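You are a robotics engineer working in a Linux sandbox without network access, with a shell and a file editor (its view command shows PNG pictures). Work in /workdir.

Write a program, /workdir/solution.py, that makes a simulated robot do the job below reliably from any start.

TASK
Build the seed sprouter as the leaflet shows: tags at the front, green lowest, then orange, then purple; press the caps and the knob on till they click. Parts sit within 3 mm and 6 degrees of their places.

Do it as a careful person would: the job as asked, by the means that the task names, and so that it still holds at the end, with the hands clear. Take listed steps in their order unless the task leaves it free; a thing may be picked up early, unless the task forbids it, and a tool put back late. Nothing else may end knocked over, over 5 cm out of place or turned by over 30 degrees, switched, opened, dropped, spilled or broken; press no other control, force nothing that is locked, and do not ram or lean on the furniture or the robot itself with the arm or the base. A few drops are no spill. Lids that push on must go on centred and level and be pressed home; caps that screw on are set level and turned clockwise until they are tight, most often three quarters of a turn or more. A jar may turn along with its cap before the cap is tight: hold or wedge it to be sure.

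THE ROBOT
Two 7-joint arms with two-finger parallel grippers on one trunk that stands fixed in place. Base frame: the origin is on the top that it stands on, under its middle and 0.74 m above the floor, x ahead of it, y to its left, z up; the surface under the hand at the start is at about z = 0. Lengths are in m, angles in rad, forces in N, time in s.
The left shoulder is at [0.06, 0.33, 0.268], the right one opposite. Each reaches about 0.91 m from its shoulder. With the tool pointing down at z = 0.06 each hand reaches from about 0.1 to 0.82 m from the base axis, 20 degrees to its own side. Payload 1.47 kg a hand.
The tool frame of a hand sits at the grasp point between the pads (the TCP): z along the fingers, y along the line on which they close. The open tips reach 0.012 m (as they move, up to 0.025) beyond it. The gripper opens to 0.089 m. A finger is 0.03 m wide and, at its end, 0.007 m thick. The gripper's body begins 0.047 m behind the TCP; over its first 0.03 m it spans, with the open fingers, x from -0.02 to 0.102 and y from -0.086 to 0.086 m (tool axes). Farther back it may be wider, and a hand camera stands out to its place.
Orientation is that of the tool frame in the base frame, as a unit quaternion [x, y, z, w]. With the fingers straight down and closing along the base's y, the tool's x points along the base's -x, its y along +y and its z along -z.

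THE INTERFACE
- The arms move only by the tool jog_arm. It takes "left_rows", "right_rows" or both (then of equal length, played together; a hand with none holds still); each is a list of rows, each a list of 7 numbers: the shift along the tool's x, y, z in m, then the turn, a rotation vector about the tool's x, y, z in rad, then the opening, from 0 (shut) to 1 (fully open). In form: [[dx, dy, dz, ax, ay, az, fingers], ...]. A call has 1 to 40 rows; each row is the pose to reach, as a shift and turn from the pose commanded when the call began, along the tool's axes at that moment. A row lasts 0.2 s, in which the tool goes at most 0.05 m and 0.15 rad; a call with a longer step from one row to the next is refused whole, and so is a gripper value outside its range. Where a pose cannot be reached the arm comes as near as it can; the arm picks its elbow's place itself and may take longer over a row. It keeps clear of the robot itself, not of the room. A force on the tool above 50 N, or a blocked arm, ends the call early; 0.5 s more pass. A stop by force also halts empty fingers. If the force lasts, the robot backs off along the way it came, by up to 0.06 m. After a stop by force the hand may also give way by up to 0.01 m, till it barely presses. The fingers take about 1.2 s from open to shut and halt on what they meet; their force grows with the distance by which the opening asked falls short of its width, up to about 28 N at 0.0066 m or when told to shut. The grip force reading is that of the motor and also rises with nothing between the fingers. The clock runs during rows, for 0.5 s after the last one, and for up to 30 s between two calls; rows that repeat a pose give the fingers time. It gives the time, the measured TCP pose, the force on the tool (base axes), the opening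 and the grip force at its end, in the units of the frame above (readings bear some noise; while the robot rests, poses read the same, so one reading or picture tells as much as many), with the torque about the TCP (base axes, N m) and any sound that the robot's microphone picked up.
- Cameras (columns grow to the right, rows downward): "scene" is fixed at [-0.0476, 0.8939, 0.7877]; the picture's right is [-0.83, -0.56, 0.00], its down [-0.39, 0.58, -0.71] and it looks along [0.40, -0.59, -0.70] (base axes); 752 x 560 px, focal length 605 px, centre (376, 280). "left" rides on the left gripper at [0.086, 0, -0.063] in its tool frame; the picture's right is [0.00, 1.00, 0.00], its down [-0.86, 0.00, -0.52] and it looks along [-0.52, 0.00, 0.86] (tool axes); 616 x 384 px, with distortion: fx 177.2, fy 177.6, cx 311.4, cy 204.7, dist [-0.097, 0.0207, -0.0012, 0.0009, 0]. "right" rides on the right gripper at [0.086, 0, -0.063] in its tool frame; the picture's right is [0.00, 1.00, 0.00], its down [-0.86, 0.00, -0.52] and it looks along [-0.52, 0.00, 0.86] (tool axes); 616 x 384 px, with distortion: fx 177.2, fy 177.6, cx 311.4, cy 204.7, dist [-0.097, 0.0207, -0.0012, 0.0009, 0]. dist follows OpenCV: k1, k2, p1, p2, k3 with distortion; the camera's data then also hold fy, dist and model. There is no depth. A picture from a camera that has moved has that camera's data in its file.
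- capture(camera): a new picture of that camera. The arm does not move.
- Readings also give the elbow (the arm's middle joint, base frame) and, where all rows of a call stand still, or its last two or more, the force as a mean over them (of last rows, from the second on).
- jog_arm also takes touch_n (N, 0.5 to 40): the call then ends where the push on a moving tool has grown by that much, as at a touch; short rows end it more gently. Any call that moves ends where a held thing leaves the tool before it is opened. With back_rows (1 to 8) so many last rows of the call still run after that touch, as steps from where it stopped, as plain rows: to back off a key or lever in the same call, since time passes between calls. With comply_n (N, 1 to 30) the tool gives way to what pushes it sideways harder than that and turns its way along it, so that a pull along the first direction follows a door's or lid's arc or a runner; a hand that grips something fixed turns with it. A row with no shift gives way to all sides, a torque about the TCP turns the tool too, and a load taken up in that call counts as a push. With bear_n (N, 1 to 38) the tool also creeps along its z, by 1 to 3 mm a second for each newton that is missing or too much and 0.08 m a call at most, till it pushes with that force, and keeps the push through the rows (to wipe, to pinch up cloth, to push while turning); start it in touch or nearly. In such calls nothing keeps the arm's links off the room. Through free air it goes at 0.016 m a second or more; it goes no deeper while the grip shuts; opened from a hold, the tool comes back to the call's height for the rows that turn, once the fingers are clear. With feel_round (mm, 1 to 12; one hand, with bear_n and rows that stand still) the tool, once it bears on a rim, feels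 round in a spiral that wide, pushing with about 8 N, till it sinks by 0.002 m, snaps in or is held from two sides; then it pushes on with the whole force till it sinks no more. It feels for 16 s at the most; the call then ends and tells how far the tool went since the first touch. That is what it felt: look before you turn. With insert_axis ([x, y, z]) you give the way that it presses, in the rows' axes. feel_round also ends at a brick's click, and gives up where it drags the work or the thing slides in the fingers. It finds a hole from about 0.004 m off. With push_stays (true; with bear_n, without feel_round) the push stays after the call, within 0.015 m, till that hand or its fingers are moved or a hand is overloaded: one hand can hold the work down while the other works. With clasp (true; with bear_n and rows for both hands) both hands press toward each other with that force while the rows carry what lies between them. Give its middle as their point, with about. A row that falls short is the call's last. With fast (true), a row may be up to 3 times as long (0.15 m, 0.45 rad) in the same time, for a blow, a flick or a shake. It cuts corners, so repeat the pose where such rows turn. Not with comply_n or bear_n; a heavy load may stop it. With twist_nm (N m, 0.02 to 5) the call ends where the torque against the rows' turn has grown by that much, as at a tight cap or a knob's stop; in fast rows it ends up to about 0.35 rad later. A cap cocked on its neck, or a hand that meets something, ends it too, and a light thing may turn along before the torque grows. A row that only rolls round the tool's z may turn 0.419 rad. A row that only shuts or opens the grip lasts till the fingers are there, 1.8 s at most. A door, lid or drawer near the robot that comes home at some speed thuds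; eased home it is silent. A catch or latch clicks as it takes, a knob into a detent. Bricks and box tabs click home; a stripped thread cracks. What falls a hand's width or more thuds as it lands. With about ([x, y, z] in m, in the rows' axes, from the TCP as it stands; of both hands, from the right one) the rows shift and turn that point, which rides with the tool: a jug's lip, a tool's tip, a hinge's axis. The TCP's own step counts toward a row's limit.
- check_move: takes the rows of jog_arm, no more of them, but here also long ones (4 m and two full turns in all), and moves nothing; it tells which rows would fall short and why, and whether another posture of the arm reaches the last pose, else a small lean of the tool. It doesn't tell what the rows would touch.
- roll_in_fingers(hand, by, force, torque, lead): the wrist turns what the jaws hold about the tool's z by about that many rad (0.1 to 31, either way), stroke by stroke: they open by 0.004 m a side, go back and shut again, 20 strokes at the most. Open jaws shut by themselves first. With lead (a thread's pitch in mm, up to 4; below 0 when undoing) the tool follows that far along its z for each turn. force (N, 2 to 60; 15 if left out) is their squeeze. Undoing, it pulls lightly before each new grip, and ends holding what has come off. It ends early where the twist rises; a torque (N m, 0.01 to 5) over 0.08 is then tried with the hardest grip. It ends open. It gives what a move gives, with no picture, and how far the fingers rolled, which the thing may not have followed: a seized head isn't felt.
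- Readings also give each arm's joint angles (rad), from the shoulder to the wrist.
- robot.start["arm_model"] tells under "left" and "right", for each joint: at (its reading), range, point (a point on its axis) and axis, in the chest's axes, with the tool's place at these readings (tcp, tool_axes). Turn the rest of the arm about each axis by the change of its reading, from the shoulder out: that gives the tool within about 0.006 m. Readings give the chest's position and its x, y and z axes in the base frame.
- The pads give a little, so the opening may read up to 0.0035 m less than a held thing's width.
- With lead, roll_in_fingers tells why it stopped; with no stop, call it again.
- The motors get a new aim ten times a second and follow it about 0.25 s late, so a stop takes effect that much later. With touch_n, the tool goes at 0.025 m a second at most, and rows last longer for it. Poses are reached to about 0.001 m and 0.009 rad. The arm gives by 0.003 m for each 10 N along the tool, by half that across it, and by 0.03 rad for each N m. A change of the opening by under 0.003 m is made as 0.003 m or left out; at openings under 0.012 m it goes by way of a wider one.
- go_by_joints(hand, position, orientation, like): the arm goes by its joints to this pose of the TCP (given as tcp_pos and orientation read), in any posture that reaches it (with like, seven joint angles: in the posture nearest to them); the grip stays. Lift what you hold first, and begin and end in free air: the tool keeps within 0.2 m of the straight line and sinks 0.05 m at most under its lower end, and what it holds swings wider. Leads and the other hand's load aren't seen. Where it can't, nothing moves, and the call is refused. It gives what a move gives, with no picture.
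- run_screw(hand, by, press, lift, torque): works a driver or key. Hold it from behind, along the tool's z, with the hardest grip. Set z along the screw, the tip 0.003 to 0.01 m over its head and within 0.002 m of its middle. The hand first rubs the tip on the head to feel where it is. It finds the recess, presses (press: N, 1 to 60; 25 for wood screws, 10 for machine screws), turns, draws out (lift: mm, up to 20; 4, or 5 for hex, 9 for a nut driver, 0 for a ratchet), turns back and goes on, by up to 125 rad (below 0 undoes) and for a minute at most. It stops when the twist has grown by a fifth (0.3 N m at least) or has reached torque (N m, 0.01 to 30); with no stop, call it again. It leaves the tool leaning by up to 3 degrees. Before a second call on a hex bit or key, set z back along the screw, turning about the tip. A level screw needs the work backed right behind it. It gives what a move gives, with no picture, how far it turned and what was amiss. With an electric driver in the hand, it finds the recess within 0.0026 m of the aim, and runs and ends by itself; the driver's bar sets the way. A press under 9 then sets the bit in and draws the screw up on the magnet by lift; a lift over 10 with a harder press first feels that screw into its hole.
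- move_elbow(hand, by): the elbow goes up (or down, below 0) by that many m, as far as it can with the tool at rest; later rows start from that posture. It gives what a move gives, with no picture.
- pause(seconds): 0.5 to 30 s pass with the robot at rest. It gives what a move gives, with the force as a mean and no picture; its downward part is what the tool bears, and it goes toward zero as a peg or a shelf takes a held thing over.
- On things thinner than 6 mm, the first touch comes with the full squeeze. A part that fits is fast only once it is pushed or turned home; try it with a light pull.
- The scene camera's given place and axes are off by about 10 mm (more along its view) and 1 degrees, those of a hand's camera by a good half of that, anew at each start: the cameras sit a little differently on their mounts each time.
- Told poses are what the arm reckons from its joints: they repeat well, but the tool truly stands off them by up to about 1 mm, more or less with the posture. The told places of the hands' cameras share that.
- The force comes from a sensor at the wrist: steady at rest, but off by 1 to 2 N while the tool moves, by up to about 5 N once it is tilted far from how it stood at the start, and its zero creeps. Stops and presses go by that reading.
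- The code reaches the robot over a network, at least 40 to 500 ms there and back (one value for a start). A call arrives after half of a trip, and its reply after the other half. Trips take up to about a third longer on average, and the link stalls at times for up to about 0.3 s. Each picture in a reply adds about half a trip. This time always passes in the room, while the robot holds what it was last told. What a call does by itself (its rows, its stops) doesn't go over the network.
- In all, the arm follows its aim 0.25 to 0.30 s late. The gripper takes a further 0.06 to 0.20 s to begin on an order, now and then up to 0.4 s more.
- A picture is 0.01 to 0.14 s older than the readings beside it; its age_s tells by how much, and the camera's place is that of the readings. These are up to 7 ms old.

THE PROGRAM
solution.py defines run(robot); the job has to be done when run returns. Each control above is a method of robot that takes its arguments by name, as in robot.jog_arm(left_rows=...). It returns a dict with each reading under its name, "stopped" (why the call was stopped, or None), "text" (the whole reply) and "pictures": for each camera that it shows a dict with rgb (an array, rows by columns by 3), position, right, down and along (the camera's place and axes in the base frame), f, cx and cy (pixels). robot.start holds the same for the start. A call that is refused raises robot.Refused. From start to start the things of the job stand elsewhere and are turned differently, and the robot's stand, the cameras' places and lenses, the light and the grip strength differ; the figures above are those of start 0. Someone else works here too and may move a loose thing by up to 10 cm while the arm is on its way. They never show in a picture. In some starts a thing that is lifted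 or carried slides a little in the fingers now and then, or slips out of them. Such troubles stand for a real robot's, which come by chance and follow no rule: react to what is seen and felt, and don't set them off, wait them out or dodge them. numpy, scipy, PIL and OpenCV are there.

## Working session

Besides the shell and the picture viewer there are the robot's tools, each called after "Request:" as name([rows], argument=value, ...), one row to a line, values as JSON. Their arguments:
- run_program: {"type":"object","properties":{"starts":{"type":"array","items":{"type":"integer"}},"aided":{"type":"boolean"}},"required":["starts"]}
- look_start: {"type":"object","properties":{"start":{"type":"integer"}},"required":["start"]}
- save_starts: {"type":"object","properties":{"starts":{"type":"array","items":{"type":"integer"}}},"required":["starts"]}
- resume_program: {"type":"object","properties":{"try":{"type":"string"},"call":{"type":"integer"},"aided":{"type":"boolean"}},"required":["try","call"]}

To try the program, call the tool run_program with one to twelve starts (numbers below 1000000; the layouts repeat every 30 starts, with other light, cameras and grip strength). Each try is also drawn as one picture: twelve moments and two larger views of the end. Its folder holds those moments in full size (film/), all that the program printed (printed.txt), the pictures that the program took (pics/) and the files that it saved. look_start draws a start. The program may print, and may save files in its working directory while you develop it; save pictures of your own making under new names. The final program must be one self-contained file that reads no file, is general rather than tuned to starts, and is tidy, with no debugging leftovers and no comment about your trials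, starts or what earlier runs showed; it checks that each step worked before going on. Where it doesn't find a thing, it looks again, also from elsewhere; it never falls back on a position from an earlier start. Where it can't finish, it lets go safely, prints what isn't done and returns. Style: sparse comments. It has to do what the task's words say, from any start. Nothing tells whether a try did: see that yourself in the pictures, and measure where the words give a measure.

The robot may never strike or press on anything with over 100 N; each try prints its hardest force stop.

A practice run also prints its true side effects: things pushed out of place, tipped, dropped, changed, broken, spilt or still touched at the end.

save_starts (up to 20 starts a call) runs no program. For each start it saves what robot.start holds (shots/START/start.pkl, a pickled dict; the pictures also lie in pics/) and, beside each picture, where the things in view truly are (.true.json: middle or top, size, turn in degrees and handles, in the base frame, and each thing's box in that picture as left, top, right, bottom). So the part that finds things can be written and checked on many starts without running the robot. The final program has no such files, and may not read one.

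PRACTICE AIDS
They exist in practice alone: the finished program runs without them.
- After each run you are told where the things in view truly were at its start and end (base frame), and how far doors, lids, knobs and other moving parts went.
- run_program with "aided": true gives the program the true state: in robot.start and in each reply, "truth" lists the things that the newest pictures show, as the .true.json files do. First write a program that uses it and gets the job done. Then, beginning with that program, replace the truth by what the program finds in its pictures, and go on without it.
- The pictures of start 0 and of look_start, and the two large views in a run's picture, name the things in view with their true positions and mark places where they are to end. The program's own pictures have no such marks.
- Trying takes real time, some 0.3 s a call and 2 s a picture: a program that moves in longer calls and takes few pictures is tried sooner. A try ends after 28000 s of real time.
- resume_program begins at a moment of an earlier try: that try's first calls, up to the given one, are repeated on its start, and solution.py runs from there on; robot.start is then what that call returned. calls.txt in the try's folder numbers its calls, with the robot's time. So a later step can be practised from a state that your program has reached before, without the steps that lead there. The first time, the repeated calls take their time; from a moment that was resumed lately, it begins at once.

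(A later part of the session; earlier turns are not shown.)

```bash
cd /workdir && ls src && cat src/30*.py src/40*.py
```

```text
00_geom.py
10_models.py
20_vision.py
30_arm.py
40_motion.py
50_finding.py
60_planning.py
70_task.py


UPPER_ARM = np.array([0.0525, 0, 0.293])
FOREARM = np.array([-0.0775, 0, 0.3425])
WRIST_TO_TCP = np.array([-0.076, 0, 0.2468])
HALF_TURN = np.diag([-1.0, -1.0, 1.0])
LOWEST = np.array([-2.6, -1.9, -1.6, 0.55, -1.9, -0.6, -2.95])
HIGHEST = np.array([2.6, 1.9, 1.6, 3.05, 1.9, 2.6, 2.95])
DOWN = turn(EX * PI)
TIP = 0.025
FULL_OPENING = 0.0888
POLE = Thing(Kind("pole", [box(-150, 52, -52, 52, 0, 70), box(-150, 72, -32, 32, 60, 103),
                           box(-150, 20, -30, 30, 103, 900)]), np.eye(4))


class Trouble(Exception):
    """A step did not go as planned."""


class Blocked(Trouble):
    """An arm cannot get to where it should."""


class Lost(Trouble):
    """A thing cannot be found."""


def about_z(a):
    c, s, o = np.cos(a), np.sin(a), np.zeros_like(a)
    return np.stack([c, -s, o, s, c, o, o, o, o + 1], -1).reshape(np.shape(a) + (3, 3))


def about_y(a):
    c, s, o = np.cos(a), np.sin(a), np.zeros_like(a)
    return np.stack([c, o, s, o, o + 1, o, -s, o, c], -1).reshape(np.shape(a) + (3, 3))


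def hand_balls(opening):
    """Spheres (x, y, z, radius) that fill the gripper, in the tool frame."""
    w = opening / MM / 2
    half = [(x, w + 3.5, z, 3.5) for x in (-11.5, -4, 4, 11.5) for z in (21.5, 15, 9)]
    half += [(x, w + 6, z, 6) for x in (-9, 0, 9) for z in (3, -5, -13)]
    half += [(x, w + 9, -22, 10) for x in (-8, 8)]
    half += [(0, 22 + w, -38, 16), (0, 40 + 0.65 * w, -56, 18)]
    half += [(x, 26, z, 25) for x in (-15, 15) for z in (-74, -110, -145)]
    balls = half + [(x, -y, z, r) for x, y, z, r in half] + [(60, 0, -98, 12), (88, 0, -72, 20)]
    return np.array(balls) * MM


def moved(T, balls):
    return np.c_[apply(T, balls[:, :3]), balls[:, 3]]


def ball_gap(A, B):
    return (norm(A[:, None, :3] - B[None, :, :3], axis=2) - A[:, None, 3] - B[None, :, 3]).min()


def line(A, B, step=0.04, swing=0.13):
    v = untwist(inv(A) @ B)
    n = int(max(norm(v[:3]) / step, norm(v[3:]) / swing)) + 1
    return [A @ twist(v * k / n) for k in range(1, n + 1)]


def backed(T, distance):
    """A tool pose drawn back as nearly upward as the gap between its fingers allows."""
    up = EZ - T[:3, 1] * T[2, 1]
    return shift(*up * distance / norm(up)) @ T


class Arm:
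    def __init__(self, robot, side):
        self.robot, self.side = robot, side
        model = robot.start["arm_model"][side]
        self.shoulder = np.add(robot.start["chest position"], model["point"][0])
        self.outward = np.sign(self.shoulder[1])
        self.signs = np.where(np.arange(7) % 2, 1, np.sign(model["axis"][0][2]))
        self.column = np.array([[*self.shoulder[:2], z, 0.062] for z in np.arange(0, 0.3, 0.04)])
        self.stand = np.vstack([self.column, [*self.shoulder, 0.115]])
        self.mount, self.clicked = np.zeros(6), False
        self.held = self.hold = self.first_hold = None
        self.read(robot.start)
        self.aim, self.opening = self.pose, self.width

    def read(self, reply):
        self.q = np.array(reply[self.side + "_joint angles"])
        self.pose = self.forward(self.q)[0]
        self.pose[:3, 3] = reply[self.side + "_tcp_pos"]
        self.width = reply[self.side + "_gripper_width"]
        self.force = np.array(reply[self.side + "_wrist_force"])
        if self.held:
            self.held.pose = self.pose @ self.hold

    def forward(self, q):
        """The tool pose, and spheres around the links from the shoulder out."""
        q = q * self.signs
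        upper = about_z(q[0]) @ about_y(q[1]) @ about_z(q[2])
        fore = upper @ about_y(q[3])
        hand = fore @ about_z(q[4]) @ about_y(q[5])
        elbow = self.shoulder + upper @ UPPER_ARM
        wrist = elbow + fore @ FOREARM
        T = shift(*(wrist + hand @ WRIST_TO_TCP))
        T[:3, :3] = hand @ about_z(q[6]) @ HALF_TURN
        balls = [[*(self.shoulder + upper[:, 2] * z), 0.085] for z in (0, 0.1, 0.2)]
        balls += [[*elbow, 0.085]]
        balls += [[*(wrist - fore[:, 2] * z), 0.07] for z in (0.27, 0.18, 0.09, 0)]
        balls += [[*(T[:3, 3] - T[:3, 2] * z), 0.05] for z in (0.26, 0.19)]
        return T, np.array(balls)

    def posture(self, T):
        """The most relaxed joint angles for a tool pose and their cost, or None."""
        q7 = np.linspace(LOWEST[6], HIGHEST[6], 237)
        hand = T[:3, :3] @ HALF_TURN @ about_z(-q7)
        v = (self.shoulder - T[:3, 3]) @ hand + WRIST_TO_TCP
        a, b = norm(UPPER_ARM), norm(FOREARM)
        straight = np.arctan2(*UPPER_ARM[::2]) - np.arctan2(*FOREARM[::2])
        found = []
        with np.errstate(invalid="ignore"):
            q4 = straight + np.arccos(((v * v).sum(1) - a * a - b * b) / (2 * a * b))
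            u = -FOREARM - about_y(-q4) @ UPPER_ARM
            bend = np.arccos(u[:, 2] / np.hypot(v[:, 0], v[:, 2]))
            for way in (1, -1):
                q6 = wrap(np.arctan2(-v[:, 0], v[:, 2]) + way * bend)
                w = np.einsum("nij,nj->ni", about_y(q6), v)
                q5 = wrap(np.arctan2(0, u[:, 0]) - np.arctan2(w[:, 1], w[:, 0]))
                R = hand @ about_y(-q6) @ about_z(-q5) @ about_y(-q4)
                for s in (1, -1):
                    found.append(np.c_[np.arctan2(s * R[:, 1, 2], s * R[:, 0, 2]),
                                       s * np.arccos(R[:, 2, 2]),
                                       np.arctan2(s * R[:, 2, 1], -s * R[:, 2, 0]), q4, q5, q6, q7])
        Q = np.vstack(found)
        # With the upper arm upright, joints 1 and 3 share an axis.
        share = Q[:, 2] * (abs(Q[:, 1]) < 0.06)
        Q[:, 0], Q[:, 2] = wrap(Q[:, 0] + share), Q[:, 2] - share
        Q[:, 1] *= np.cos(share)
        Q = Q[((Q >= LOWEST) & (Q <= HIGHEST)).all(1)]
        if not len(Q):
            return None
        cost = (0.5 * Q[:, 2] ** 2 + 8 * (np.sin(Q[:, 1]) * np.sin(Q[:, 2])) ** 2
                + 0.15 * Q[:, 4] ** 2 + 2 * np.maximum(abs(Q[:, 6]) - 2.2, 0) ** 2
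                + 3 * np.maximum(1.1 - Q[:, 3], 0) ** 2 + 10 * np.maximum(Q[:, 3] - 2.8, 0) ** 2)
        return Q[cost.argmin()] * self.signs, cost.min()

    @property
    def load(self):
        return apply(self.hold, self.held.kind.points) if self.held else None

    def hand(self, T, opening=None):
        return moved(T, hand_balls(max(self.width, self.opening) if opening is None else opening))

    def balls(self, q):
        T, links = self.forward(q)
        return np.vstack([links, self.hand(T)])

    def jog(self, poses, **options):
        """Play tool poses as rows, keeping track of the pose that is commanded."""
        for first in range(0, len(poses), 40):
            part = poses[first:first + 40]
            fingers = min(self.opening / FULL_OPENING, 1.0)
            rows = [untwist(inv(self.aim) @ T).tolist() + [float(fingers)] for T in part]
            reply = self.robot.jog_arm(**{self.side + "_rows": rows}, **options)
            self.read(reply)
            self.clicked |= any(row.startswith("heard") and ("snap" in row or "click" in row)
                                for row in reply["text"].splitlines())
            if reply["stopped"]:
                way = [T for A, B in zip([self.aim] + part, part) for T in line(A, B, 0.3 * MM, 0.01)]
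                self.aim = min(way, key=lambda T: np.dot(gap(T, self.pose), (1, 0.1)))
            else:
                self.aim = part[-1]
            error = untwist(inv(self.aim) @ self.pose)
            if norm(self.force) < 3 and not reply["stopped"]:
                astray = norm(error[:3]) > 1.5 * MM or norm(error[3:]) > 0.015
                self.aim = self.aim @ twist(error * (1 if astray else 0.2))
            if self.held and (self.width < 1.2 * MM or "left the tool" in reply["text"]):
                thing, self.held = self.held, None
                thing.astray = True
                raise Trouble("the %s left the fingers" % thing.kind.name)
            if reply["stopped"]:
                break
        return reply

    def follow(self, poses):
        reply = self.jog(poses)
        distance, angle = gap(self.pose, poses[-1])
        if reply["stopped"] or distance > 6 * MM or angle > 0.04:
            self.aim = self.pose
            raise Blocked("the %s arm did not arrive (%s)" % (self.side, reply["stopped"]))

    def move(self, *stops, step=0.04):
        self.follow([T for A, B in zip((self.aim,) + stops, stops) for T in line(A, B, step)])

    def feel(self, T, force, step=2 * MM):
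        """Go slowly toward T until the push has grown by force."""
        return self.jog(line(self.aim, T, step), touch_n=force)

    def press(self, limit, travel):
        """Push down a little harder each time until something clicks, then ease off."""
        lowest, zero = self.aim[2, 3] - travel, self.force[2]
        for _ in range(20):
            if self.clicked or self.force[2] - zero > limit or self.pose[2, 3] < lowest:
                break
            if self.jog([raised(self.aim, -1.5 * MM)] * 2)["stopped"]:
                break
            self.note("press", self.force, (self.pose[2, 3] - lowest) / MM)
        self.jog([raised(self.aim, self.pose[2, 3] - self.aim[2, 3])])

    def grip(self, opening):
        self.opening = opening
        return self.jog([self.aim])


def tool_down(x, y, z, camera_side):
    return flat(x, y, z, camera_side) @ DOWN


class Room:
    """What stands on the table, and how the arms get around it."""

    def __init__(self, robot):
        self.robot = robot
        self.arms = [Arm(robot, "left"), Arm(robot, "right")]
        self.things = []

    def other(self, arm):
        return self.arms[arm is self.arms[0]]

    def obstacles(self, *ignored, extra=()):
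        skip = ignored + tuple(arm.held for arm in self.arms)
        return Boxes([t for t in self.things if t not in skip] + [POLE, *extra])

    def clearance(self, arm, q, boxes, T=None, opening=None, load=None):
        """Least room around an arm and its load, leaving out the other arm's moving links."""
        reached, links = arm.forward(q)
        T = reached if T is None else T
        hand = arm.hand(T, opening)
        if load is not None:
            hand = np.vstack([hand, np.c_[apply(T, load), np.zeros(len(load))]])
        balls = np.vstack([links[3:], hand])
        room = np.minimum(boxes.distance(balls[:, :3]), balls[:, 2]) - balls[:, 3]
        own = np.vstack([arm.column, links[:3] - [0, 0, 0, 0.02]])
        return min(room.min(), ball_gap(hand, own) - 0.015,
                   ball_gap(balls, self.other(arm).stand) - 0.02)

    def route(self, arm, goal):
        """Joint angles along a clear way to goal, lifted at its ends as far as needed."""
        end = arm.posture(goal)
        if end is None:
            raise Blocked("the %s arm cannot reach that far" % arm.side)
        boxes, load = self.obstacles(), arm.load
        rooms = [self.clearance(arm, q, boxes, load=load) for q in (arm.q, end[0])]
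        ends = np.array([arm.pose[:3, 3], goal[:3, 3]])

        def clear(q, margin):
            away = norm(arm.forward(q)[0][:3, 3] - ends, axis=1)
            need = min(margin, *(np.array(rooms) - 4 * MM + 4 * margin * away))
            return self.clearance(arm, q, boxes, load=load) >= need

        def above(T, z, pull):
            inward = np.r_[(arm.shoulder - T[:3, 3])[:2], 0]
            inward *= 1 - 0.4 / norm(inward)
            for share in np.linspace(pull, 1, 6):
                found = arm.posture(shift(*inward * share) @ raised(T, max(z - T[2, 3], 0)))
                if found and found[1] < end[1] + 1.5:
                    return [found[0]]
            return []

        lifts = [(z, pull) for pull in (0, 1) for z in (0.14, 0.2, 0.26, 0.32, 0.38)]
        for roll_at, margin, lift in product((None, 0.5, 1, 0), (0.03, 0.012), [None] + lifts):
            ups = [above(T, *lift) if lift and (lift[1] or T[2, 3] < lift[0]) else []
                   for T in (arm.pose, goal)]
            out, back = [arm.q] + ups[0], ups[1] + [end[0]]
            if roll_at is not None:
                q = out[-1] + roll_at * (back[0] - out[-1])
                out += [np.r_[q[:6], out[-1][6]], np.r_[q[:6], back[0][6]]]
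            stops = out + back
            way = []
            for a, b in zip(stops, stops[1:]):
                length = gap(arm.forward(a)[0], arm.forward(b)[0])[0]
                n = int(max(abs(b - a).max() / 0.12, length / 0.03)) + 1
                way += list(np.linspace(a, b, n + 1)[1:])
            if all(clear(q, margin) for q in way):
                return way
        raise Blocked("no clear way for the %s arm" % arm.side)

    def make_way(self, arm, postures):
        """Swing the other arm aside if it stands near these postures of arm."""
        other = self.other(arm)
        swept = np.vstack([arm.balls(q) for q in postures])
        best, choice = ball_gap(swept, other.balls(other.q)[3:]), None
        for bearing in np.array([0, 25, 45, 65, 85]) * DEG * other.outward:
            if best > (0.09 if choice is None else 0.16):
                break
            x, y = other.shoulder[:2] + 0.38 * np.array([np.cos(bearing), np.sin(bearing)])
            roll = np.clip(other.q[6] * other.signs[6], -2, 2)
            T = tool_down(x, y, 0.34, bearing - roll)
            room = ball_gap(swept, other.balls(other.posture(T)[0])[3:])
            if room > best + 0.01:
                best, choice = room, T
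        if choice is not None:
            self.drive(other, self.route(other, choice), choice)

    def drive(self, arm, way, goal):
        stops = [arm.forward(q)[0] for q in way[:-1]] + [goal]
        arm.follow([T for A, B in zip([arm.aim] + stops, stops) for T in line(A, B, 0.045, 0.14)])
        if norm(arm.forward(arm.q)[1][3] - arm.forward(way[-1])[1][3]) > 0.06:
            try:
                arm.read(self.robot.go_by_joints(
                    hand=arm.side, position=goal[:3, 3].tolist(), like=way[-1].tolist(),
                    orientation=Rotation.from_matrix(goal[:3, :3]).as_quat().tolist()))
                arm.aim = arm.pose
            except self.robot.Refused:
                pass

    def travel(self, arm, goal, then=()):
        """Go to goal; then names tool poses that are to follow from there."""
        way = self.route(arm, goal)
        later = [found[0] for found in map(arm.posture, then) if found]
        self.make_way(arm, way[::-2] + later)
        self.drive(arm, way, goal)
```

```bash
cd /workdir && cat src/50*.py
```

```text
CAMERA = np.array([0.086, 0, -0.063])
TABLE = (0.52, 0.0), (0.6, 0.95)
OVERVIEWS = [(0.4, 0.48, -65), (0.55, 0.3, 0), (0.24, 0.06, 30), (0.58, 0.06, -160)]
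SCAN = [(x, y * way) for x, way in ((0.2, 1), (0.47, -1), (0.75, 1)) for y in (-0.6, -0.2, 0.2, 0.6)]
KIT = [LEAFLET, BASIN, LID] + [SIEVE] * 3 + [TRAY] * 3 + [RACK, KNOB] + [CAP] * 3


def lying(kind):
    return shift(0, -kind.height / 2, kind.halves[0, 1]) @ turn(-EX * PI / 2)


def reversed_pose(kind, pose):
    return pose @ shift(z=kind.height) @ turn(EY * PI)


def alike(kind, pose):
    folds = min(kind.folds, 12)
    return [pose @ turn(EZ * 2 * PI * k / folds) for k in range(folds)]


def y_down(kind, pose):
    return min(alike(kind, pose), key=lambda T: round(T[2, 1], 2))


def unpacked(kind):
    """A thing as it comes, with all that stands in it."""
    group = [Thing(kind, lying(kind) if kind is CAP else np.eye(4))]
    if kind is RACK:
        group += [Thing(DIVIDER, shift(0, y * MM, 6 * MM)) for y in SLOTS]
        group += [Thing(tag, shift(-0.087, y * MM, 6 * MM)) for tag, y in zip(TAGS, SLOTS)]
    for thing in group:
        thing.base = group[0]
    return group


def apart(thing, boxes):
    """Whether the cores of a thing's solids lie outside the boxes."""
    return boxes.distance(apply(thing.pose, thing.kind.middles)).min() > 0


def all_turns(T):
    """Downward tool orientations all round, those like T first."""
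    return [tool_down(0, 0, 0, yaw_of(T) + k * PI / 4) for k in (0, 1, -1, 2, -2, 3, -3, 4)]


def table_outline(chart):
    wood = cv2.erode(np.uint8(chart.layer("wood", 0.0) > 0.8), np.ones((3, 3)))
    labels = cv2.connectedComponents(wood)[1]
    top = labels == 1 + np.bincount(labels.ravel())[1:].argmax()
    return cv2.convexHull(np.float32(chart.grid[top][:, :2]))


class Finder(Room):
    """Keeps the room's things where the hand cameras see them."""

    def shoot(self, arm, reply=None):
        picture = (reply or self.robot.capture(camera=arm.side))["pictures"][arm.side]
        other = self.other(arm)
        return Shot(picture, arm, np.vstack([arm.forward(arm.q)[1], arm.column,
                                             other.balls(other.q), other.column]))

    @property
    def basin(self):
        return next(t for t in self.things if t.kind is BASIN)

    def group(self, thing):
        return [t for t in self.things if t.base is thing.base]

    def rest(self, group):
        return [t for t in self.things if t not in group] + [POLE]

    def face(self, thing, shots, scene, trust=0.0):
        """Turn a square part's front to where it is seen; returns how plain that was."""
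        colour, on, beside, facing = thing.kind.front
        poses = [thing.pose @ turn(EZ * k * PI / 2) for k in range(4)]
        boxes = Boxes(scene + [thing] * (thing.kind is BASIN))
        seen = [coverage(shots, boxes, colour, apply(T, on), T[:3, :3] @ facing)
                * (1 - coverage(shots, boxes, colour, apply(T, beside), T[:3, :3] @ facing)) for T in poses]
        seen[0] += trust
        thing.pose = poses[np.argmax(seen)]
        return max(seen) - sorted(seen)[-2]

    def rate(self, group, shots, scene, radii=(6, 3, 2), freedom=ON_TABLE):
        """Fit a group to the shots; 0 unless its edges and colours are there."""
        support = adjust([group], shots, scene, radii, freedom)[0]
        paint = [coverage(shots, Boxes(scene), *entry) for entry in paint_of(group)]
        paint = paint[:1] * 2 if group[0].kind in PLATES else paint
        need = 0.3 if group[0].kind is CAP and min(paint) > 0.55 else 0.55
        return support * np.mean(paint) * (support > need and sorted(paint)[-2] > 0.42)

    def search(self, group, chart, moves, scene):
        """Put a group on the best of these places, if it is seen at any."""
        trials = []
        for T in moves:
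            if Boxes(scene).distance(apply(T, [group[0].middle]) * [1, 1, 0])[0] < 3 * MM:
                continue
            for yaw in (0, 30 * DEG, -30 * DEG)[:3 if group[0].kind in (TRAY, CAP) else 1]:
                about = shift(*group[0].middle)
                trial = [Thing(t.kind, T @ about @ turn(EZ * yaw) @ inv(about) @ t.pose) for t in group]
                if trial[0].kind.front and len(trial) == 1:
                    adjust([trial], chart.shots, scene, (8, 4))
                    self.face(trial[0], chart.shots, scene)
                trials.append((self.rate(trial, chart.shots, scene), trial))
                if trials[-1][0]:
                    break
        quality, trial = max(trials, key=lambda entry: entry[0], default=(0, []))
        for thing, found in zip(group, trial if quality else []):
            thing.pose = found.pose
        return quality

    def viewpoint(self, arm, point, turns, heights, angles=(9, 20, 32, 45)):
        """The first free tool pose whose camera sees point from that high and that far aside."""
        boxes = self.obstacles()
        for height, angle, T in product(heights, angles, turns):
            sight = CAMERA + height * np.array([-np.tan(angle * DEG), 0, 1])
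            T = shift(*(point - apply(T, sight))) @ T
            found = arm.posture(T)
            if (found and found[1] < 2.5 and self.clearance(arm, found[0], boxes, load=arm.load) > 0.02
                    and not boxes.hide(apply(T, CAMERA), point[None] + 0.03 * EZ, 0)[0]):
                return T
        return None

    def overlook(self, x, y):
        """A picture of that part of the table from high above, if an arm gets there."""
        point = np.array([x, y, 0.02])
        for arm in sorted(self.arms, key=lambda arm: norm(arm.shoulder - point)):
            T = self.viewpoint(arm, point, all_turns(arm.pose), [0.37], (15, 28, 40, 50))
            if T is not None:
                with suppress(Blocked):
                    self.travel(arm, T)
                    return self.shoot(arm)
        return None

    def scan(self, hints, ignored=(), supports=()):
        """Charts of the table, at the hinted places first and then all over."""
        for place in [*hints, *SCAN]:
            shot = self.overlook(*place)
            if shot:
                yield Chart([shot], Boxes(self.rest(ignored)), place, (0.33, 0.33), 3 * MM, supports)

    def circle(self, arm, point, yaw, heights):
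        """Close pictures of a point from those of its four sides that the arm gets to."""
        views = [self.viewpoint(arm, point, [tool_down(0, 0, 0, yaw + k * PI / 2)], heights, (33, 24))
                 for k in range(4)]
        shots = []
        for T in sorted([T for T in views if T is not None],
                        key=lambda T: -arm.posture(T)[0][6] * np.sign(arm.q[6])):
            with suppress(Blocked):
                self.travel(arm, T)
                shots.append(self.shoot(arm))
        return shots

    def settle(self, kind, guess, shots, scene):
        """Fits of a part near guess, lying level or leaning on something, each with its merit."""
        about, boxes = shift(*Thing(kind, guess).middle), Boxes(scene)
        for tilt, way in [(None, 0), (0, 0), *product((0.3, 0.6, 0.95), np.arange(6) * PI / 3)]:
            T = about @ turn((tilt or 0) * about_z(way)[0]) @ inv(about) @ guess
            sunk = apply(guess, kind.corners)[:, 2].min() - apply(T, kind.corners)[:, 2].min()
            trial = Thing(kind, raised(T, sunk), fallen=True)
            freedom = ON_TABLE if tilt is None else ANY_WAY
            adjust([[trial]], shots, scene, (14, 9, 6, 4)[kind not in LARGE:], freedom)
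            if kind.front:
                self.face(trial, shots, scene)
            merit = self.rate([trial], shots, scene, (3, 2, 2), freedom)
            points = apply(trial.pose, kind.points)
            if tilt is None:
                yield 1.12 * merit * (apart(trial, boxes) or gap(guess, trial.pose)[0] < 3 * MM), trial
            elif min(boxes.distance(points).min(), points[:, 2].min()) > -4.5 * MM:
                yield merit * apart(trial, boxes), trial

    def likely_poses(self, thing, chart, count):
        """Where a chart suggests that a single part lies, the likeliest first."""
        kind, scene, found = thing.kind, self.rest([thing]), []
        shapes = [Thing(kind, T, fallen=True) for T in [np.eye(4), lying(kind)][:2 - (kind in LARGE)]]
        poses = [T @ shape.pose for shape in shapes for T in chart.peaks([shape], count)
                 if cv2.pointPolygonTest(self.table, tuple(T[:2, 3]), True) > -0.03]
        twins = [t.middle for t in scene if t.kind is kind]
        poses = [T for T in poses if all(norm(Thing(kind, T).middle - m) > 0.012 for m in twins)]
        for T in thing.guesses + poses:
            trial = Thing(kind, T, fallen=True)
            looks = np.prod([coverage(chart.shots, Boxes(scene), *p) for p in paint_of([trial])])
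            found.append((looks * adjust([[trial]], chart.shots, scene, (4, 2, 2))[0], T))
        found.sort(key=lambda entry: -entry[0])
        self.note("looks", *[(round(float(v), 2), (Thing(kind, T).middle / MM).round().tolist()) for v, T in found[:3]])
        return [T for looks, T in found[:3] if looks > 0.06]

    def examine(self, thing, guess, supports):
        """Check from several sides whether and how a part lies at about that pose."""
        kind, scene, middle = thing.kind, self.rest([thing]), Thing(thing.kind, guess).middle
        near, shots = 0.2 if kind in LARGE else 0.16, []
        for arm in sorted(self.arms, key=lambda arm: abs(norm(arm.shoulder - middle) - 0.48)):
            if len(shots) < 2:
                arm.opening = FULL_OPENING
                shots += self.circle(arm, middle, 0, (near, near + 0.05, near + 0.1))
        if not shots:
            return False
        chart = Chart(shots, Boxes(scene), middle, [kind.radius + 0.04] * 2, 1.5 * MM, supports)
        poses = self.likely_poses(thing, chart, 1)[:2]
        if kind in LARGE:
            lifted = (raised(guess, z) for z in np.arange(0.02, 0.2, 5 * MM))
            poses += [T for T in lifted if Boxes(scene).distance(apply(T, kind.points)).min() > 0][:1]
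        merit, trial = max((fit for T in [guess, *poses] for fit in self.settle(kind, T, shots, scene)),
                           key=lambda fit: fit[0])
        self.note("EXAMINE", len(shots), merit)
        if merit:
            thing.pose = y_down(kind, trial.pose)
        return merit > 0

    def find_part(self, thing):
        """Search for a single part, which may have toppled or come to lie on something."""
        supports = [t for t in self.things if thing.kind not in LARGE and t.kind is not LEAFLET]
        self.note("FELL", thing.pose[:3, 3] / MM)
        thing.fallen, thing.astray, thing.checked = True, True, False
        thing.pose, seen = shift(*thing.middle[:2]), []
        for chart in self.scan([thing.middle[:2]], [thing], supports):
            for pose in self.likely_poses(thing, chart, 8):
                middle = Thing(thing.kind, pose).middle
                if all(norm(middle - point) > 0.02 for point in seen):
                    seen.append(middle)
                    if self.examine(thing, pose, supports):
                        thing.astray = False
                        return
        raise Lost("the %s is nowhere to be seen" % thing.kind.name)

    def find_again(self, thing):
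        """Search the table for a thing, together with what it stands in."""
        if thing.base.kind not in (BASIN, RACK):
            return self.find_part(thing)
        group, shown = self.group(thing), self.shown_by(thing)
        trial = [Thing(t.kind, t.pose) for t in shown]
        for chart in self.scan([thing.middle[:2]], group):
            if self.search(trial, chart, chart.peaks(trial, 6), self.rest(group)):
                return move_group(group, trial[0].pose @ inv(shown[0].pose))
        raise Lost("the %s is nowhere to be seen" % thing.base.kind.name)

    def enter(self, group, chart, moves):
        found = self.search(group, chart, moves, self.rest(group))
        if found:
            self.things += group
        return found

    def overview(self):
        shots = [self.shoot(arm, self.robot.start) for arm in self.arms]
        for arm in self.arms:
            arm.move(raised(arm.aim, max(0.34 - arm.aim[2, 3], 0)))
        for arm in self.arms:
            views = [tool_down(x, y * arm.outward, 0.33, side * DEG * arm.outward) for x, y, side in OVERVIEWS]
            for T in sorted(views, key=lambda T: -arm.posture(T)[0][6] * np.sign(arm.q[6])):
                self.travel(arm, T)
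                shots.append(self.shoot(arm))
        return shots

    def take_stock(self, shots):
        """Enter what the overview shows; returns the groups it misses and places to try."""
        chart = Chart(shots, Boxes([POLE]), *TABLE, 5 * MM)
        plain = [Thing(kind, T) for kind in (BASIN, LID, SIEVE)
                 for T in chart.peaks(unpacked(kind), KIT.count(kind))]
        adjust([[t] for t in plain], shots, plain + [POLE], (8, 6, 4, 3, 2, 2), arms=self.arms)
        missing, hints = [], []
        for kind in dict.fromkeys(KIT):
            if kind in (LEAFLET, BASIN, RACK):
                chart = Chart(shots, self.obstacles(), *TABLE, (8 if kind is LEAFLET else 4) * MM)
            moves = chart.peaks(unpacked(kind), 2 * KIT.count(kind) + 2)
            groups = [unpacked(kind) for _ in range(KIT.count(kind))]
            groups = [g for g in groups if not self.enter(g, chart, moves)]
            places = [T[:2, 3] for T in moves if self.obstacles().distance(T[None, :3, 3])[0] > 0.01]
            missing, hints = missing + groups, hints + places[:2 * len(groups)]
        return missing, hints

    def study_basin(self, shots):
        """Look at the basin from all sides, for its label and the cameras' exact mounts."""
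        basin = self.basin
        close = [shot for arm in self.arms
                 for shot in self.circle(arm, basin.middle, yaw_of(basin.pose), (0.19, 0.24, 0.3))]
        plain = [[t] for t in self.things if t.kind in (BASIN, LID, SIEVE)]
        adjust(plain, shots + close, self.rest([]), (6, 3, 2, 2), arms=self.arms)
        self.face(basin, shots + close, self.rest([basin]))

    def survey(self):
        shots = self.overview()
        missing, hints = self.take_stock(shots)
        for chart in self.scan(hints) if missing else ():
            missing = [g for g in missing if not self.enter(g, chart, chart.peaks(g, 6))]
            if not missing:
                break
        if missing:
            raise Trouble("not found: " + ", ".join(g[0].kind.name for g in missing))
        self.study_basin(shots)
        self.table = table_outline(Chart(shots, self.obstacles(), *TABLE, 0.01))

    def shown_by(self, thing):
        """The members by which a thing's group is recognised."""
        group = self.group(thing)
        return [t for t in group if t.kind in (BASIN, TRAY, LID)][::-1] or group

    def refine(self, thing, shot):
        """Correct a thing's group by a close picture; False if it is not seen where expected."""
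        group, shown = self.group(thing), self.shown_by(thing)
        trial = [Thing(t.kind, t.pose) for t in shown]
        freedom = (EDGE_ON, thing.pose) if thing.kind in PLATES and thing.pose[2, 2] > 0.99 else ()
        support = adjust([trial], [shot], self.rest(group), (5, 3, 2, 2), *freedom)[0]
        self.note("refine", thing.kind.name, support, untwist(inv(shown[0].pose) @ trial[0].pose)[[0, 1, 5]] / MM)
        if support < (0.3 if thing.kind is CAP else 0.5) or norm(trial[0].middle - shown[0].middle) > 5 * MM:
            return False
        move_group(group, trial[0].pose @ inv(shown[0].pose))
        return True

    def locate(self, arm, thing, turns, angles=(9, 20, 32, 45), near=None):
        """Measure a thing from close above, searching for it if it is no longer there."""
        group, shown = self.group(thing), self.shown_by(thing)
        thing = thing if thing.base.kind is RACK else shown[0]
        arm.opening = arm.opening if arm.held else FULL_OPENING
        near = near or (0.2 if thing.kind.radius > 0.03 else 0.15)
        heights = near, near + 0.02, near + 0.05, near + 0.12
        for yaw in (0, 0, PI, PI / 2):
            T = self.viewpoint(arm, thing.middle, [turn(EZ * yaw) @ T for T in turns], heights, angles)
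            if T is None:
                T = self.viewpoint(arm, thing.middle, all_turns(turns[0]), heights)
            if T is None:
                raise Blocked("no view of the " + thing.kind.name)
            self.travel(arm, T)
            shot = self.shoot(arm)
            trial = [Thing(t.kind, t.pose, t.fallen) for t in shown]
            seen = self.rate(trial, [shot], self.rest(group), (7, 4, 2, 2))
            if seen:
                move_group(group, trial[0].pose @ inv(shown[0].pose))
                return shot
            self.find_again(thing)
        raise Trouble("the %s cannot be made out" % thing.kind.name)
```

```bash
cd /workdir && cat src/60*.py src/70*.py
```

```text
def both_ways(*spots):
    return [(x, y, yaw + half) for x, y, yaw in spots for half in (0, 180)]


Grip = namedtuple("Grip", "width slack depth spots")
Plan = namedtuple("Plan", "cost arm hold width goal")
NO_PLAN = Plan(np.inf, None, None, None, None)
ALL_ROUND = [(0, 0, yaw) for yaw in range(0, 360, 30)]
GRIPS = {TRAY: Grip(3, 19, 22, both_ways((0, 56.5, 0), (56.5, 0, 90), (-56.5, 0, 90))),
         SIEVE: Grip(3, 19, 18, both_ways((0, 0, 90), (0, -24, 90), (0, 24, 90))),
         DIVIDER: Grip(3, 13, 13.5, [(20, 0, 0), (-20, 0, 180)]),
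         LID: Grip(10, 18, 13, ALL_ROUND),
         KNOB: Grip(24, 14, 17, ALL_ROUND),
         CAP: Grip(14.6, 11, 14, ALL_ROUND),
         **{tag: Grip(3, 13, 14, both_ways((0, 0, 0))) for tag in TAGS}}
TILTS = np.radians([0, 20, -20, 35, -35])
RELEASE = 7 * MM
HANDOVER = 28 * MM
MEETING = shift(0.36, 0, 0.22)
DEAD_END = 12


def upright(pose):
    return pose[2, 2] > 0.6


def pinch(frame, tilt):
    """Tool pose with the fingertips at a frame's origin; a tilted finger uses its lower corner."""
    return frame @ DOWN @ turn(EY * tilt) @ shift(6.6 * MM * np.sign(tilt), 0, -TIP)


def grasps(kind, pose):
    """Tool poses that take a part, each with the width between the fingers and a price."""
    grip = GRIPS[kind]
    if upright(pose):
        for tilt, (x, y, yaw) in product(TILTS, grip.spots):
            z = kind.height - (grip.depth - 7.3 * abs(np.sin(tilt))) * MM
            price = 4 * abs(tilt) + 0.5 * (kind is SIEVE and y != 0)
            yield pinch(pose @ flat(x * MM, y * MM, z, yaw * DEG), tilt), grip.width * MM, price
        return
    half_width, half_depth, half_height = kind.halves[0]
    # This slanted grasp serves a part both lying and standing.
    frame = flat(0, 15 * MM - half_height, max(half_depth, 6.4 * MM), -PI / 2)
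    slanted = inv(lying(kind)) @ pinch(frame, 58 * DEG)
    on_its_head = upright(reversed_pose(kind, pose))
    if 2 * half_width < FULL_OPENING:
        for T in alike(kind, reversed_pose(kind, pose)) if on_its_head else [pose]:
            yield T @ slanted, 2 * half_width, 0
    if on_its_head:
        return
    aside = HANDOVER if kind is DIVIDER else min(half_width + 1.7 * MM, 15 * MM)
    variants = [(tilt, 0) for tilt in (*TILTS, 0.9, -0.9)] + [(0, aside), (0, -aside)]
    for y, (tilt, x), quarter in product((0, 4 * MM, -4 * MM), variants, range(4)):
        width = 2 * (half_width if quarter % 2 else half_height)
        z = max(half_depth - 5 * MM, 0.7 * MM) + 6.8 * MM * abs(np.sin(tilt))
        frame = pose @ inv(lying(kind)) @ flat(0, 0, z, quarter * PI / 2) @ shift(x, y)
        if width < FULL_OPENING:
            price = 2 * abs(tilt) + 200 * abs(y) + (kind in ROUND) * (60 * abs(x) + 1 - quarter % 2)
            yield pinch(frame, tilt), width, price


class Planner(Finder):
    """Chooses the arm, the grasp and, where one grasp will not do, a place to set a part down."""

    def effort(self, arm, T, opening, boxes):
        """The price of working at a tool pose and of rising from it."""
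        if T[2, 2] > -0.45:
            return np.inf
        cost = 0
        for rise in (0, 0.03, 0.07):
            found = arm.posture(raised(T, rise))
            if not found or self.clearance(arm, found[0], boxes, raised(T, rise), opening) < 0.3 * MM:
                return np.inf
            cost = max(cost, found[1])
        hand = arm.hand(T, opening)
        crowding = sum(max(0.1 - ball_gap(hand, balls), 0)
                       for balls in (arm.column, self.other(arm).stand))
        return cost + 8 * crowding + 1.5 * max(-T[1, 3] * arm.outward, 0)

    def takes(self, thing, pose, extra=(), enough=np.inf):
        """Ways to take the thing at pose, cheapest first."""
        boxes = self.obstacles(thing)
        points = apply(pose, thing.kind.points)
        touching = [t for t in self.things if Boxes([t]).distance(points).min() < 4 * MM]
        around = self.obstacles(*self.group(thing), *touching, extra=extra)
        found = []
        for (T, width, price), arm in product(grasps(thing.kind, pose), self.arms):
            opening = width + GRIPS[thing.kind].slack * MM
            hand = arm.hand(T, opening)
            room = (around.distance(hand[:, :3]) - hand[:, 3]).min()
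            if room > 4 * MM and len(found) < enough:
                cost = price + 50 * max(0.02 - room, 0) + self.effort(arm, T, opening, boxes)
                beside = (boxes.distance(hand[:, :3] + 5 * MM * EZ) - hand[:, 3]).min()
                cost += 400 * max(5 * MM - beside, 0)
                cost += sum(0.3 + (gap(T, tried)[1] < 0.4) for a, tried in thing.failed if a is arm)
                if cost < np.inf:
                    found.append(Plan(cost, arm, inv(T) @ pose, width, None))
        return sorted(found, key=lambda plan: plan.cost)

    def direct(self, thing, takes, goals):
        boxes, best = self.obstacles(thing), NO_PLAN
        for take, goal in product(takes, goals):
            if take.cost < best.cost - 0.1:
                cost = take.cost + self.effort(take.arm, goal @ inv(take.hold), take.width + RELEASE, boxes)
                if cost < best.cost:
                    best = take._replace(cost=cost, goal=goal)
        return best

    def free_spots(self, thing):
        """Empty places on the table, those that are roomy and handy for both arms first."""
        spots = dots(range(200, 701, 25), range(-600, 601, 25), [0])
        edge = np.array([cv2.pointPolygonTest(self.table, (x, y), True) for x, y, _ in spots])
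        reach = np.array([norm((spots - arm.shoulder)[:, :2], axis=1) for arm in self.arms])
        room = np.min([self.obstacles(thing).distance(spots), edge - 0.04], 0) - thing.kind.radius
        room = np.minimum(room, reach.min(0) - 0.21)
        merit = np.minimum(room, 0.08) - 0.1 * reach.max(0) - 0.2 * np.maximum(reach.min(0) - 0.5, 0)
        chosen = []
        for k in np.argsort(-merit):
            if room[k] > 0.015 and all(norm(spots[k] - spot) > 0.07 for spot in chosen):
                chosen.append(spots[k])
        return chosen[:16]

    def detour(self, thing, takes, attitude, goals):
        """A plan to set the thing down in that attitude, where it can be taken on to goals.

        Without goals, it is to be stood up on the same spot afterwards.
        """
        best, grown = NO_PLAN, [Thing(SPROUTER, self.basin.pose)]
        for rank, spot in enumerate(self.free_spots(thing)):
            poses = [flat(*spot, k * PI / 6) @ attitude for k in range(12)]
            for pose in poses[:1] if thing.kind in ROUND and upright(attitude) else poses:
                first = self.direct(thing, takes[:8], alike(thing.kind, pose))
                if first.cost < best.cost:
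                    second = self.direct(thing, self.takes(thing, pose, grown, 12),
                                         goals or alike(thing.kind, shift(*spot)))
                    cost = first.cost + min(second.cost, DEAD_END)
                    best = first._replace(cost=cost) if cost < best.cost else best
            if takes and best.cost < takes[0].cost + 0.8 + 0.2 * rank:
                break
        return best

    def meeting(self, thing, takes):
        """A plan to hold a lying plate out by one end, its top toward the other hand."""
        plans = [self.direct(thing, [take],
                             alike(thing.kind, MEETING @ turn(EX * take.arm.outward * PI / 4)))
                 for take in takes if abs(take.hold[0, 3]) > 0.9 * HANDOVER]
        return min(plans, key=lambda plan: plan.cost, default=NO_PLAN)

    def plan(self, thing, seat, aside=False):
        """The next transfer of a thing toward its seat, and whether it ends there."""
        kind, takes, goals = thing.kind, self.takes(thing, thing.pose), alike(thing.kind, seat)
        if upright(thing.pose):
            plan = NO_PLAN if aside or thing.pose[2, 2] < 0.9999 else self.direct(thing, takes, goals)
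            if plan.cost < np.inf:
                return plan, True
            plan = self.detour(thing, takes, np.eye(4), goals)
        else:
            if kind is DIVIDER:
                plan = self.meeting(thing, takes)
            else:
                plan = self.detour(thing, [t for t in takes if t.hold[2, 2] < -0.8], np.eye(4), goals)
            if plan.cost > 3:
                turned = self.detour(thing, takes, lying(kind), None)
                plan = turned if turned.cost < plan.cost - 1.5 else plan
        if plan.cost == np.inf:
            raise Blocked("no way to take the " + kind.name)
        return plan, False


FIRST_FLOOR = 0.039
STOREY = 0.035
IN_HAND = np.array([4 * MM, 0.5 * MM, 4 * MM, 0.005, 0.02, 0.005])
IN_PLANE = np.array([1, 0, 1, 0, 1, 0])
LOOSE = np.array([5 * MM, 5 * MM, 5 * MM, 0.05, 0.05, 0.05])
# How far above its seat, in mm, a part may stop and still have entered it.
ENTERED = {TRAY: 2.5, SIEVE: 2.5, CAP: 10, DIVIDER: 6, LID: 2.5, KNOB: 8, **dict.fromkeys(TAGS, 5)}


def steps():
    """Each part and its seat in the basin's frame, in the leaflet's order."""
    for level, tag in enumerate(TAGS):
        floor = FIRST_FLOOR + level * STOREY
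        yield TRAY, shift(z=floor)
        yield SIEVE, shift(z=floor + 0.004)
        yield CAP, shift(0.026, 0.026, floor + 0.005)
        yield tag, shift(0, -0.0782, floor + 0.012)
        yield DIVIDER, shift(z=floor + 0.010)
    yield LID, shift(z=floor + STOREY)
    yield KNOB, shift(z=floor + STOREY + 0.011)


class Builder(Planner):
    def find_mouth(self, thing, shot):
        """Turn a round part end for end if the end that faces the camera belies its pose."""
        kind = thing.kind
        z = min((0, kind.height), key=lambda z: norm(apply(thing.pose, z * EZ) - shot.eye))
        centre, rim = (sample(shot.image, shot.project(apply(thing.pose, circles([r], z / MM))[None]))
                       [0, :, 0] for r in (1.5, 0.75 * kind.halves[0, 0] / MM))
        self.note("mouth", centre.mean() / np.median(rim), z == 0, norm(thing.middle - shot.eye))
        if (centre.mean() < 0.75 * np.median(rim)) != (z == 0):
            thing.pose = reversed_pose(kind, thing.pose)
        thing.checked = True

    def find_top(self, thing, shot):
        """Turn a lying plate so that its lettering or notch is where the picture has it."""
        kind = thing.kind
        thing.pose = min((thing.pose, reversed_pose(kind, thing.pose)), key=lambda T: np.mean(
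            sample(shot.image, shot.project(apply(T, kind.blank)[None])) @ kind.bodies[0][1]))

    def look_into(self, thing):
        """Look at one end of a lying round part from low down."""
        arm = min(self.arms, key=lambda arm: abs(norm(arm.shoulder - thing.middle) - 0.48)
                  + 0.3 * sum(a is arm for a, _ in thing.failed))
        axis = np.arctan2(thing.pose[1, 2], thing.pose[0, 2])
        turns = [tool_down(0, 0, 0, axis + end) @ turn(-EY * tilt * DEG)
                 for tilt in (25, 12, 0) for end in (0, PI)]
        self.find_mouth(thing, self.locate(arm, thing, turns, (38, 48, 28), 0.112))

    def inspect(self, arm, thing, tool):
        level = tool_down(0, 0, 0, yaw_of(tool))
        if thing.kind in PLATES and upright(thing.pose):
            sides = [level @ turn(EZ * a) for a in (-PI / 2, PI / 2)]
            shot = self.locate(arm, thing, sides, (25, 38), 0.17)
        else:
            shot = self.locate(arm, thing, [level, tool] if upright(thing.pose) else [level])
        if thing.kind in PLATES and thing.pose[2, 2] < 0.99:
            self.find_top(thing, shot)
        if thing.kind.front:
            self.face(thing, [shot], self.rest([thing]), trust=0.25)
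        if thing.kind in ROUND and abs(thing.pose[2, 2]) > 0.9:
            self.find_mouth(thing, shot)

    def check_hold(self, arm, shot):
        """Correct the hold if the picture shows that a large part has slid in the fingers."""
        first, frame = arm.pose @ arm.first_hold, arm.pose @ shift(z=0.018)
        trials = [Thing(arm.held.kind, raised(first, -z * MM)) for z in (0, 5, 10, 15)]
        support = [adjust([[t]], [shot], [], (5, 3, 2), IN_HAND, frame)[0] for t in trials]
        best = np.argmax([s - 10 * abs(first - t.pose)[2, 3] for s, t in zip(support, trials)])
        slide = untwist(inv(frame) @ trials[best].pose @ inv(first) @ frame)
        self.note("hold", support[best], slide[[0, 2, 4]] / MM)
        if support[best] > 0.5:
            arm.held.pose = frame @ twist(slide * IN_PLANE) @ inv(frame) @ first
            arm.hold = inv(arm.pose) @ arm.held.pose

    def close_on(self, arm, thing, width):
        arm.grip(0)
        if not max(width - 3.5 * MM, 1.5 * MM) < arm.width < width + 1.5 * MM:
            raise Trouble("the fingers missed the " + thing.kind.name)

    def take(self, thing, plan):
        arm, hold, tool = plan.arm, plan.hold, thing.pose @ inv(plan.hold)
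        arm.opening = plan.width + GRIPS[thing.kind].slack * MM
        self.travel(arm, backed(tool, 0.045), [tool])
        if not self.refine(thing, self.shoot(arm)):
            raise Trouble("the %s is not where it was" % thing.kind.name)
        tool = thing.pose @ inv(hold)
        arm.move(backed(tool, 0.03))
        if arm.feel(tool, 6, 4 * MM)["stopped"] and gap(arm.pose, tool)[0] > 3 * MM:
            raise Trouble("the fingers met something above the " + thing.kind.name)
        if thing.kind in PLATES and not upright(thing.pose):
            arm.feel(backed(tool, -4 * MM), 2, 0.5 * MM)
        self.close_on(arm, thing, plan.width)
        arm.hold = arm.first_hold = twist(untwist(inv(arm.pose) @ tool) * IN_PLANE) @ hold
        arm.held = thing.base = thing
        thing.guesses = [thing.pose]
        arm.move(raised(tool, 0.008), step=0.003)
        arm.move(raised(tool, 0.06), step=0.015)

    def let_go(self, arm):
        arm.held = None
        arm.grip(min(arm.width + RELEASE, FULL_OPENING))
        arm.move(backed(arm.aim, 0.02), backed(arm.aim, 0.07), step=0.015)

    def set_down(self, arm, goal):
        thing, tool = arm.held, goal @ inv(arm.hold)
        self.travel(arm, raised(tool, 0.045), [tool])
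        arm.move(raised(tool, 0.025))
        arm.feel(raised(tool, -8 * MM), 5 if thing.kind is DIVIDER else 2, 1.5 * MM)
        self.note("down", (arm.pose - tool)[2, 3] / MM)
        thing.pose = y_down(thing.kind, goal)
        self.let_go(arm)

    def hand_over(self, arm, goal):
        """Hold a plate out by its edges, for the other hand to take by its faces."""
        thing, other, tool = arm.held, self.other(arm), goal @ inv(arm.hold)
        x, grip = -np.sign(inv(arm.hold)[0, 3]) * HANDOVER, GRIPS[thing.kind]
        other.opening = (grip.width + grip.slack) * MM
        z = thing.kind.height - grip.depth * MM
        catch = min((pinch(goal @ flat(x, 0, z, yaw), 0) for yaw in (0, PI)),
                    key=lambda T: self.effort(other, T, other.opening, self.obstacles()))
        self.travel(arm, backed(tool, 0.12))
        self.travel(other, backed(catch, 0.12))
        arm.move(tool, step=0.02)
        other.move(backed(catch, 0.03), step=0.02)
        other.feel(catch, 4, 3 * MM)
        self.close_on(other, thing, grip.width * MM)
        other.held = thing
        other.hold = other.first_hold = inv(catch) @ goal
        self.let_go(arm)
        other.move(backed(catch, 0.07), step=0.02)

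    def line_up(self, arm, seat):
        """Hover over the seat until a picture confirms the hold and the sprouter's place."""
        basin = self.basin
        rise = max(t.pose[2, 3] + t.kind.height for t in self.group(basin)) + 0.02 - seat[2, 3]
        for _ in range(4):
            before = basin.pose @ seat @ inv(arm.hold)
            self.travel(arm, raised(before, rise), [before])
            shot = self.shoot(arm)
            if arm.held.kind in LARGE:
                self.check_hold(arm, shot)
            if not self.refine(basin, shot):
                self.locate(arm, basin, [before])
                continue
            tool = basin.pose @ seat @ inv(arm.hold)
            if np.dot(gap(before, tool), (1, 0.1)) < 5 * MM:
                arm.move(raised(tool, rise - 6 * MM))
                return tool
        raise Trouble("the %s cannot be lined up" % arm.held.kind.name)

    def lower(self, arm, tool):
        """Let the part down; while it stands on a rim, try the likeliest spot not yet tried."""
        kind = arm.held.kind
        spots = np.stack(np.meshgrid(*[np.linspace(-4, 4, 41)] * 2), -1)
        along, across = (spots @ tool[:2, :2]).transpose(2, 0, 1)
        odds = (1 + (along / 2.4) ** 2 + (across / 1.8) ** 2) ** -2.5
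        T, clear = tool, (8 if kind in LARGE else 13) * MM
        for _ in range(16):
            arm.feel(raised(T, -8 * MM), 8 if kind in ROUND else 3.5, 1.5 * MM)
            *tried, short = (arm.pose - tool)[:3, 3] / MM
            self.note("short", short, np.array(tried), (T - tool)[:2, 3] / MM)
            if short < -6:
                raise Trouble("the %s meets no seat" % kind.name)
            if short < ENTERED[kind] or arm.clicked:
                return
            for spot in (tried, (T - tool)[:2, 3] / MM):
                odds *= 1 - 0.8 * np.exp(-(norm(spots - spot, axis=2) / 0.75) ** 4)
            T = shift(*spots.reshape(-1, 2)[cv2.blur(odds, (5, 5)).argmax()] * MM) @ tool
            arm.move(raised(arm.aim, clear), raised(T, short * MM + clear), step=0.008)
        raise Trouble("the %s does not go in" % kind.name)

    def push_home(self, arm, thing):
        """Press on a part with the shut fingers; returns how far above its seat it then stands."""
        top = raised(thing.pose @ inv(arm.first_hold), GRIPS[thing.kind].depth * MM)
        arm.grip(0)
        arm.move(raised(top, 0.02))
        arm.feel(raised(top, -0.012), 4, 1.5 * MM)
        self.note("TAP", (arm.pose - top)[2, 3] / MM)
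        if thing.kind in ROUND:
            arm.press(42, 4 * MM)
        high = arm.pose[2, 3] - top[2, 3]
        arm.move(raised(arm.aim, 0.06), step=0.015)
        return high

    def looks_seated(self, arm, thing):
        shot, seat = self.shoot(arm), inv(self.basin.pose) @ thing.pose
        self.refine(self.basin, shot)
        thing.pose = self.basin.pose @ seat
        trial = Thing(thing.kind, thing.pose)
        support = adjust([[trial]], [shot], self.rest([thing]), (5, 3, 2, 2), LOOSE)[0]
        self.note("confirm", support, untwist(inv(thing.pose) @ trial.pose) / MM)
        return support > 0.6 and gap(thing.pose, trial.pose)[0] < 3 * MM

    def insert(self, arm, seat):
        thing, tool = arm.held, self.line_up(arm, seat)
        pose = self.basin.pose @ seat
        thing.guesses, arm.clicked = [pose, raised(pose, 8 * MM)], False
        self.lower(arm, tool)
        if thing.kind in ROUND:
            arm.press(36, 3 * MM)
        high = (arm.pose @ arm.first_hold - pose)[2, 3]
        thing.pose = pose
        with suppress(Blocked):
            self.let_go(arm)
        if not (arm.clicked if thing.kind in ROUND
                else abs(high) < 2 * MM and self.looks_seated(arm, thing)):
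            thing.astray = True
            if abs(self.push_home(arm, thing)) > 2.5 * MM and not arm.clicked:
                raise Trouble("the %s did not go home" % thing.kind.name)
            if thing.kind in ROUND and not arm.clicked:
                print("The %s is pressed down, but no click was heard." % thing.kind.name)
        thing.base, thing.astray = self.basin, False
        self.things.sort(key=lambda t: t is thing)

    def transfer(self, thing, seat, aside):
        """Carry a thing one stage on its way to its seat."""
        if thing.astray or thing.fallen and len(thing.failed) % 3 == 2:
            self.find_part(thing)
        if thing.kind in ROUND and not upright(thing.pose) and not thing.checked:
            self.look_into(thing)
        plan, last = self.plan(thing, self.basin.pose @ seat, aside)
        self.note("plan", thing.kind.name, plan.arm.side, plan.cost, last, plan.goal[:3, 3])
        before, tool = thing.pose, thing.pose @ inv(plan.hold)
        thing.failed.append((plan.arm, tool))
        self.inspect(plan.arm, thing, tool)
        distance, angle = gap(before, thing.pose)
        self.note("seen", distance / MM, angle)
        if distance > 6 * MM or angle > 0.15:
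            thing.failed.pop()
            return
        self.take(thing, plan)
        if last:
            self.insert(plan.arm, inv(self.basin.pose) @ plan.goal)
        elif gap(plan.goal, MEETING)[0] < MM:
            self.hand_over(plan.arm, plan.goal)
        else:
            self.set_down(plan.arm, plan.goal)
        thing.failed = []

    def unload(self, arm, seat):
        """Set the held part down on a free spot."""
        thing, takes = arm.held, [Plan(0, arm, arm.hold, arm.width, None)]
        plan = self.detour(thing, takes, np.eye(4), alike(thing.kind, self.basin.pose @ seat))
        if plan.goal is None:
            plan = self.detour(thing, takes, lying(thing.kind), None)
        if plan.goal is None:
            raise Blocked("no place to set the %s down" % thing.kind.name)
        self.set_down(arm, plan.goal)

    def clear_hands(self, seat):
        """Put down what is still held, if need be right where it is, and draw back."""
        for arm in self.arms:
            if arm.held:
                with suppress(Trouble):
                    arm.move(raised(arm.aim, 0.04), step=0.01)
                    self.unload(arm, seat)
            if arm.held:
                arm.held.astray = True
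                with suppress(Trouble):
                    arm.feel(raised(arm.aim, -arm.aim[2, 3]), 2, 3 * MM)
            if arm.held or self.clearance(arm, arm.q, self.obstacles()) < 0.01:
                with suppress(Trouble):
                    self.let_go(arm)

    def attempt(self, thing, seat, aside=False):
        """Try a transfer, ending with empty hands; True once the thing is in its seat."""
        try:
            self.transfer(thing, seat, aside)
        except Lost:
            raise
        except Trouble as trouble:
            self.note("TROUBLE", trouble)
        finally:
            self.clear_hands(seat)
        return thing.base is self.basin

    def lay_out(self):
        """Stand the caps up, and get them and the knob out of the growing sprouter's way."""
        grown, seats = [Thing(SPROUTER, self.basin.pose)], dict(steps())
        for thing in [t for t in self.things if t.kind in ROUND]:
            for _ in range(8):
                takes = self.takes(thing, thing.pose, grown, 12) if upright(thing.pose) else []
                if takes and takes[0].cost < 1.3 and not thing.astray and thing.pose[2, 3] < MM:
                    break
                self.attempt(thing, seats[thing.kind], aside=True)

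    def fetch(self, kind, seat):
        loose = [t for t in self.things if t.kind is kind and t.base is not self.basin]
        loose.sort(key=lambda t: norm(t.middle - self.basin.middle) - upright(t.pose))
        if not any(self.attempt(thing, seat) for thing in (3 * loose)[:3] for _ in range(10)):
            raise Trouble("the %s could not be brought to its seat" % kind.name)

    def park(self):
        for arm in sorted(self.arms, key=lambda arm: -arm.pose[1, 3] * arm.outward):
            with suppress(Trouble):
                self.travel(arm, tool_down(0.38, 0.45 * arm.outward, 0.34, 0))

    def build(self):
        todo = list(steps())
        try:
            self.survey()
            self.lay_out()
            while todo:
                self.fetch(*todo[0])
                del todo[0]
            print("The sprouter is built.")
        except (Trouble, self.robot.Refused) as trouble:
            self.note("STOPPED", trouble)
            print("Stopped: %s. Not done: %s." % (trouble, ", ".join(k.name for k, _ in todo)))
        self.park()


def run(robot):
    Builder(robot).build()
```

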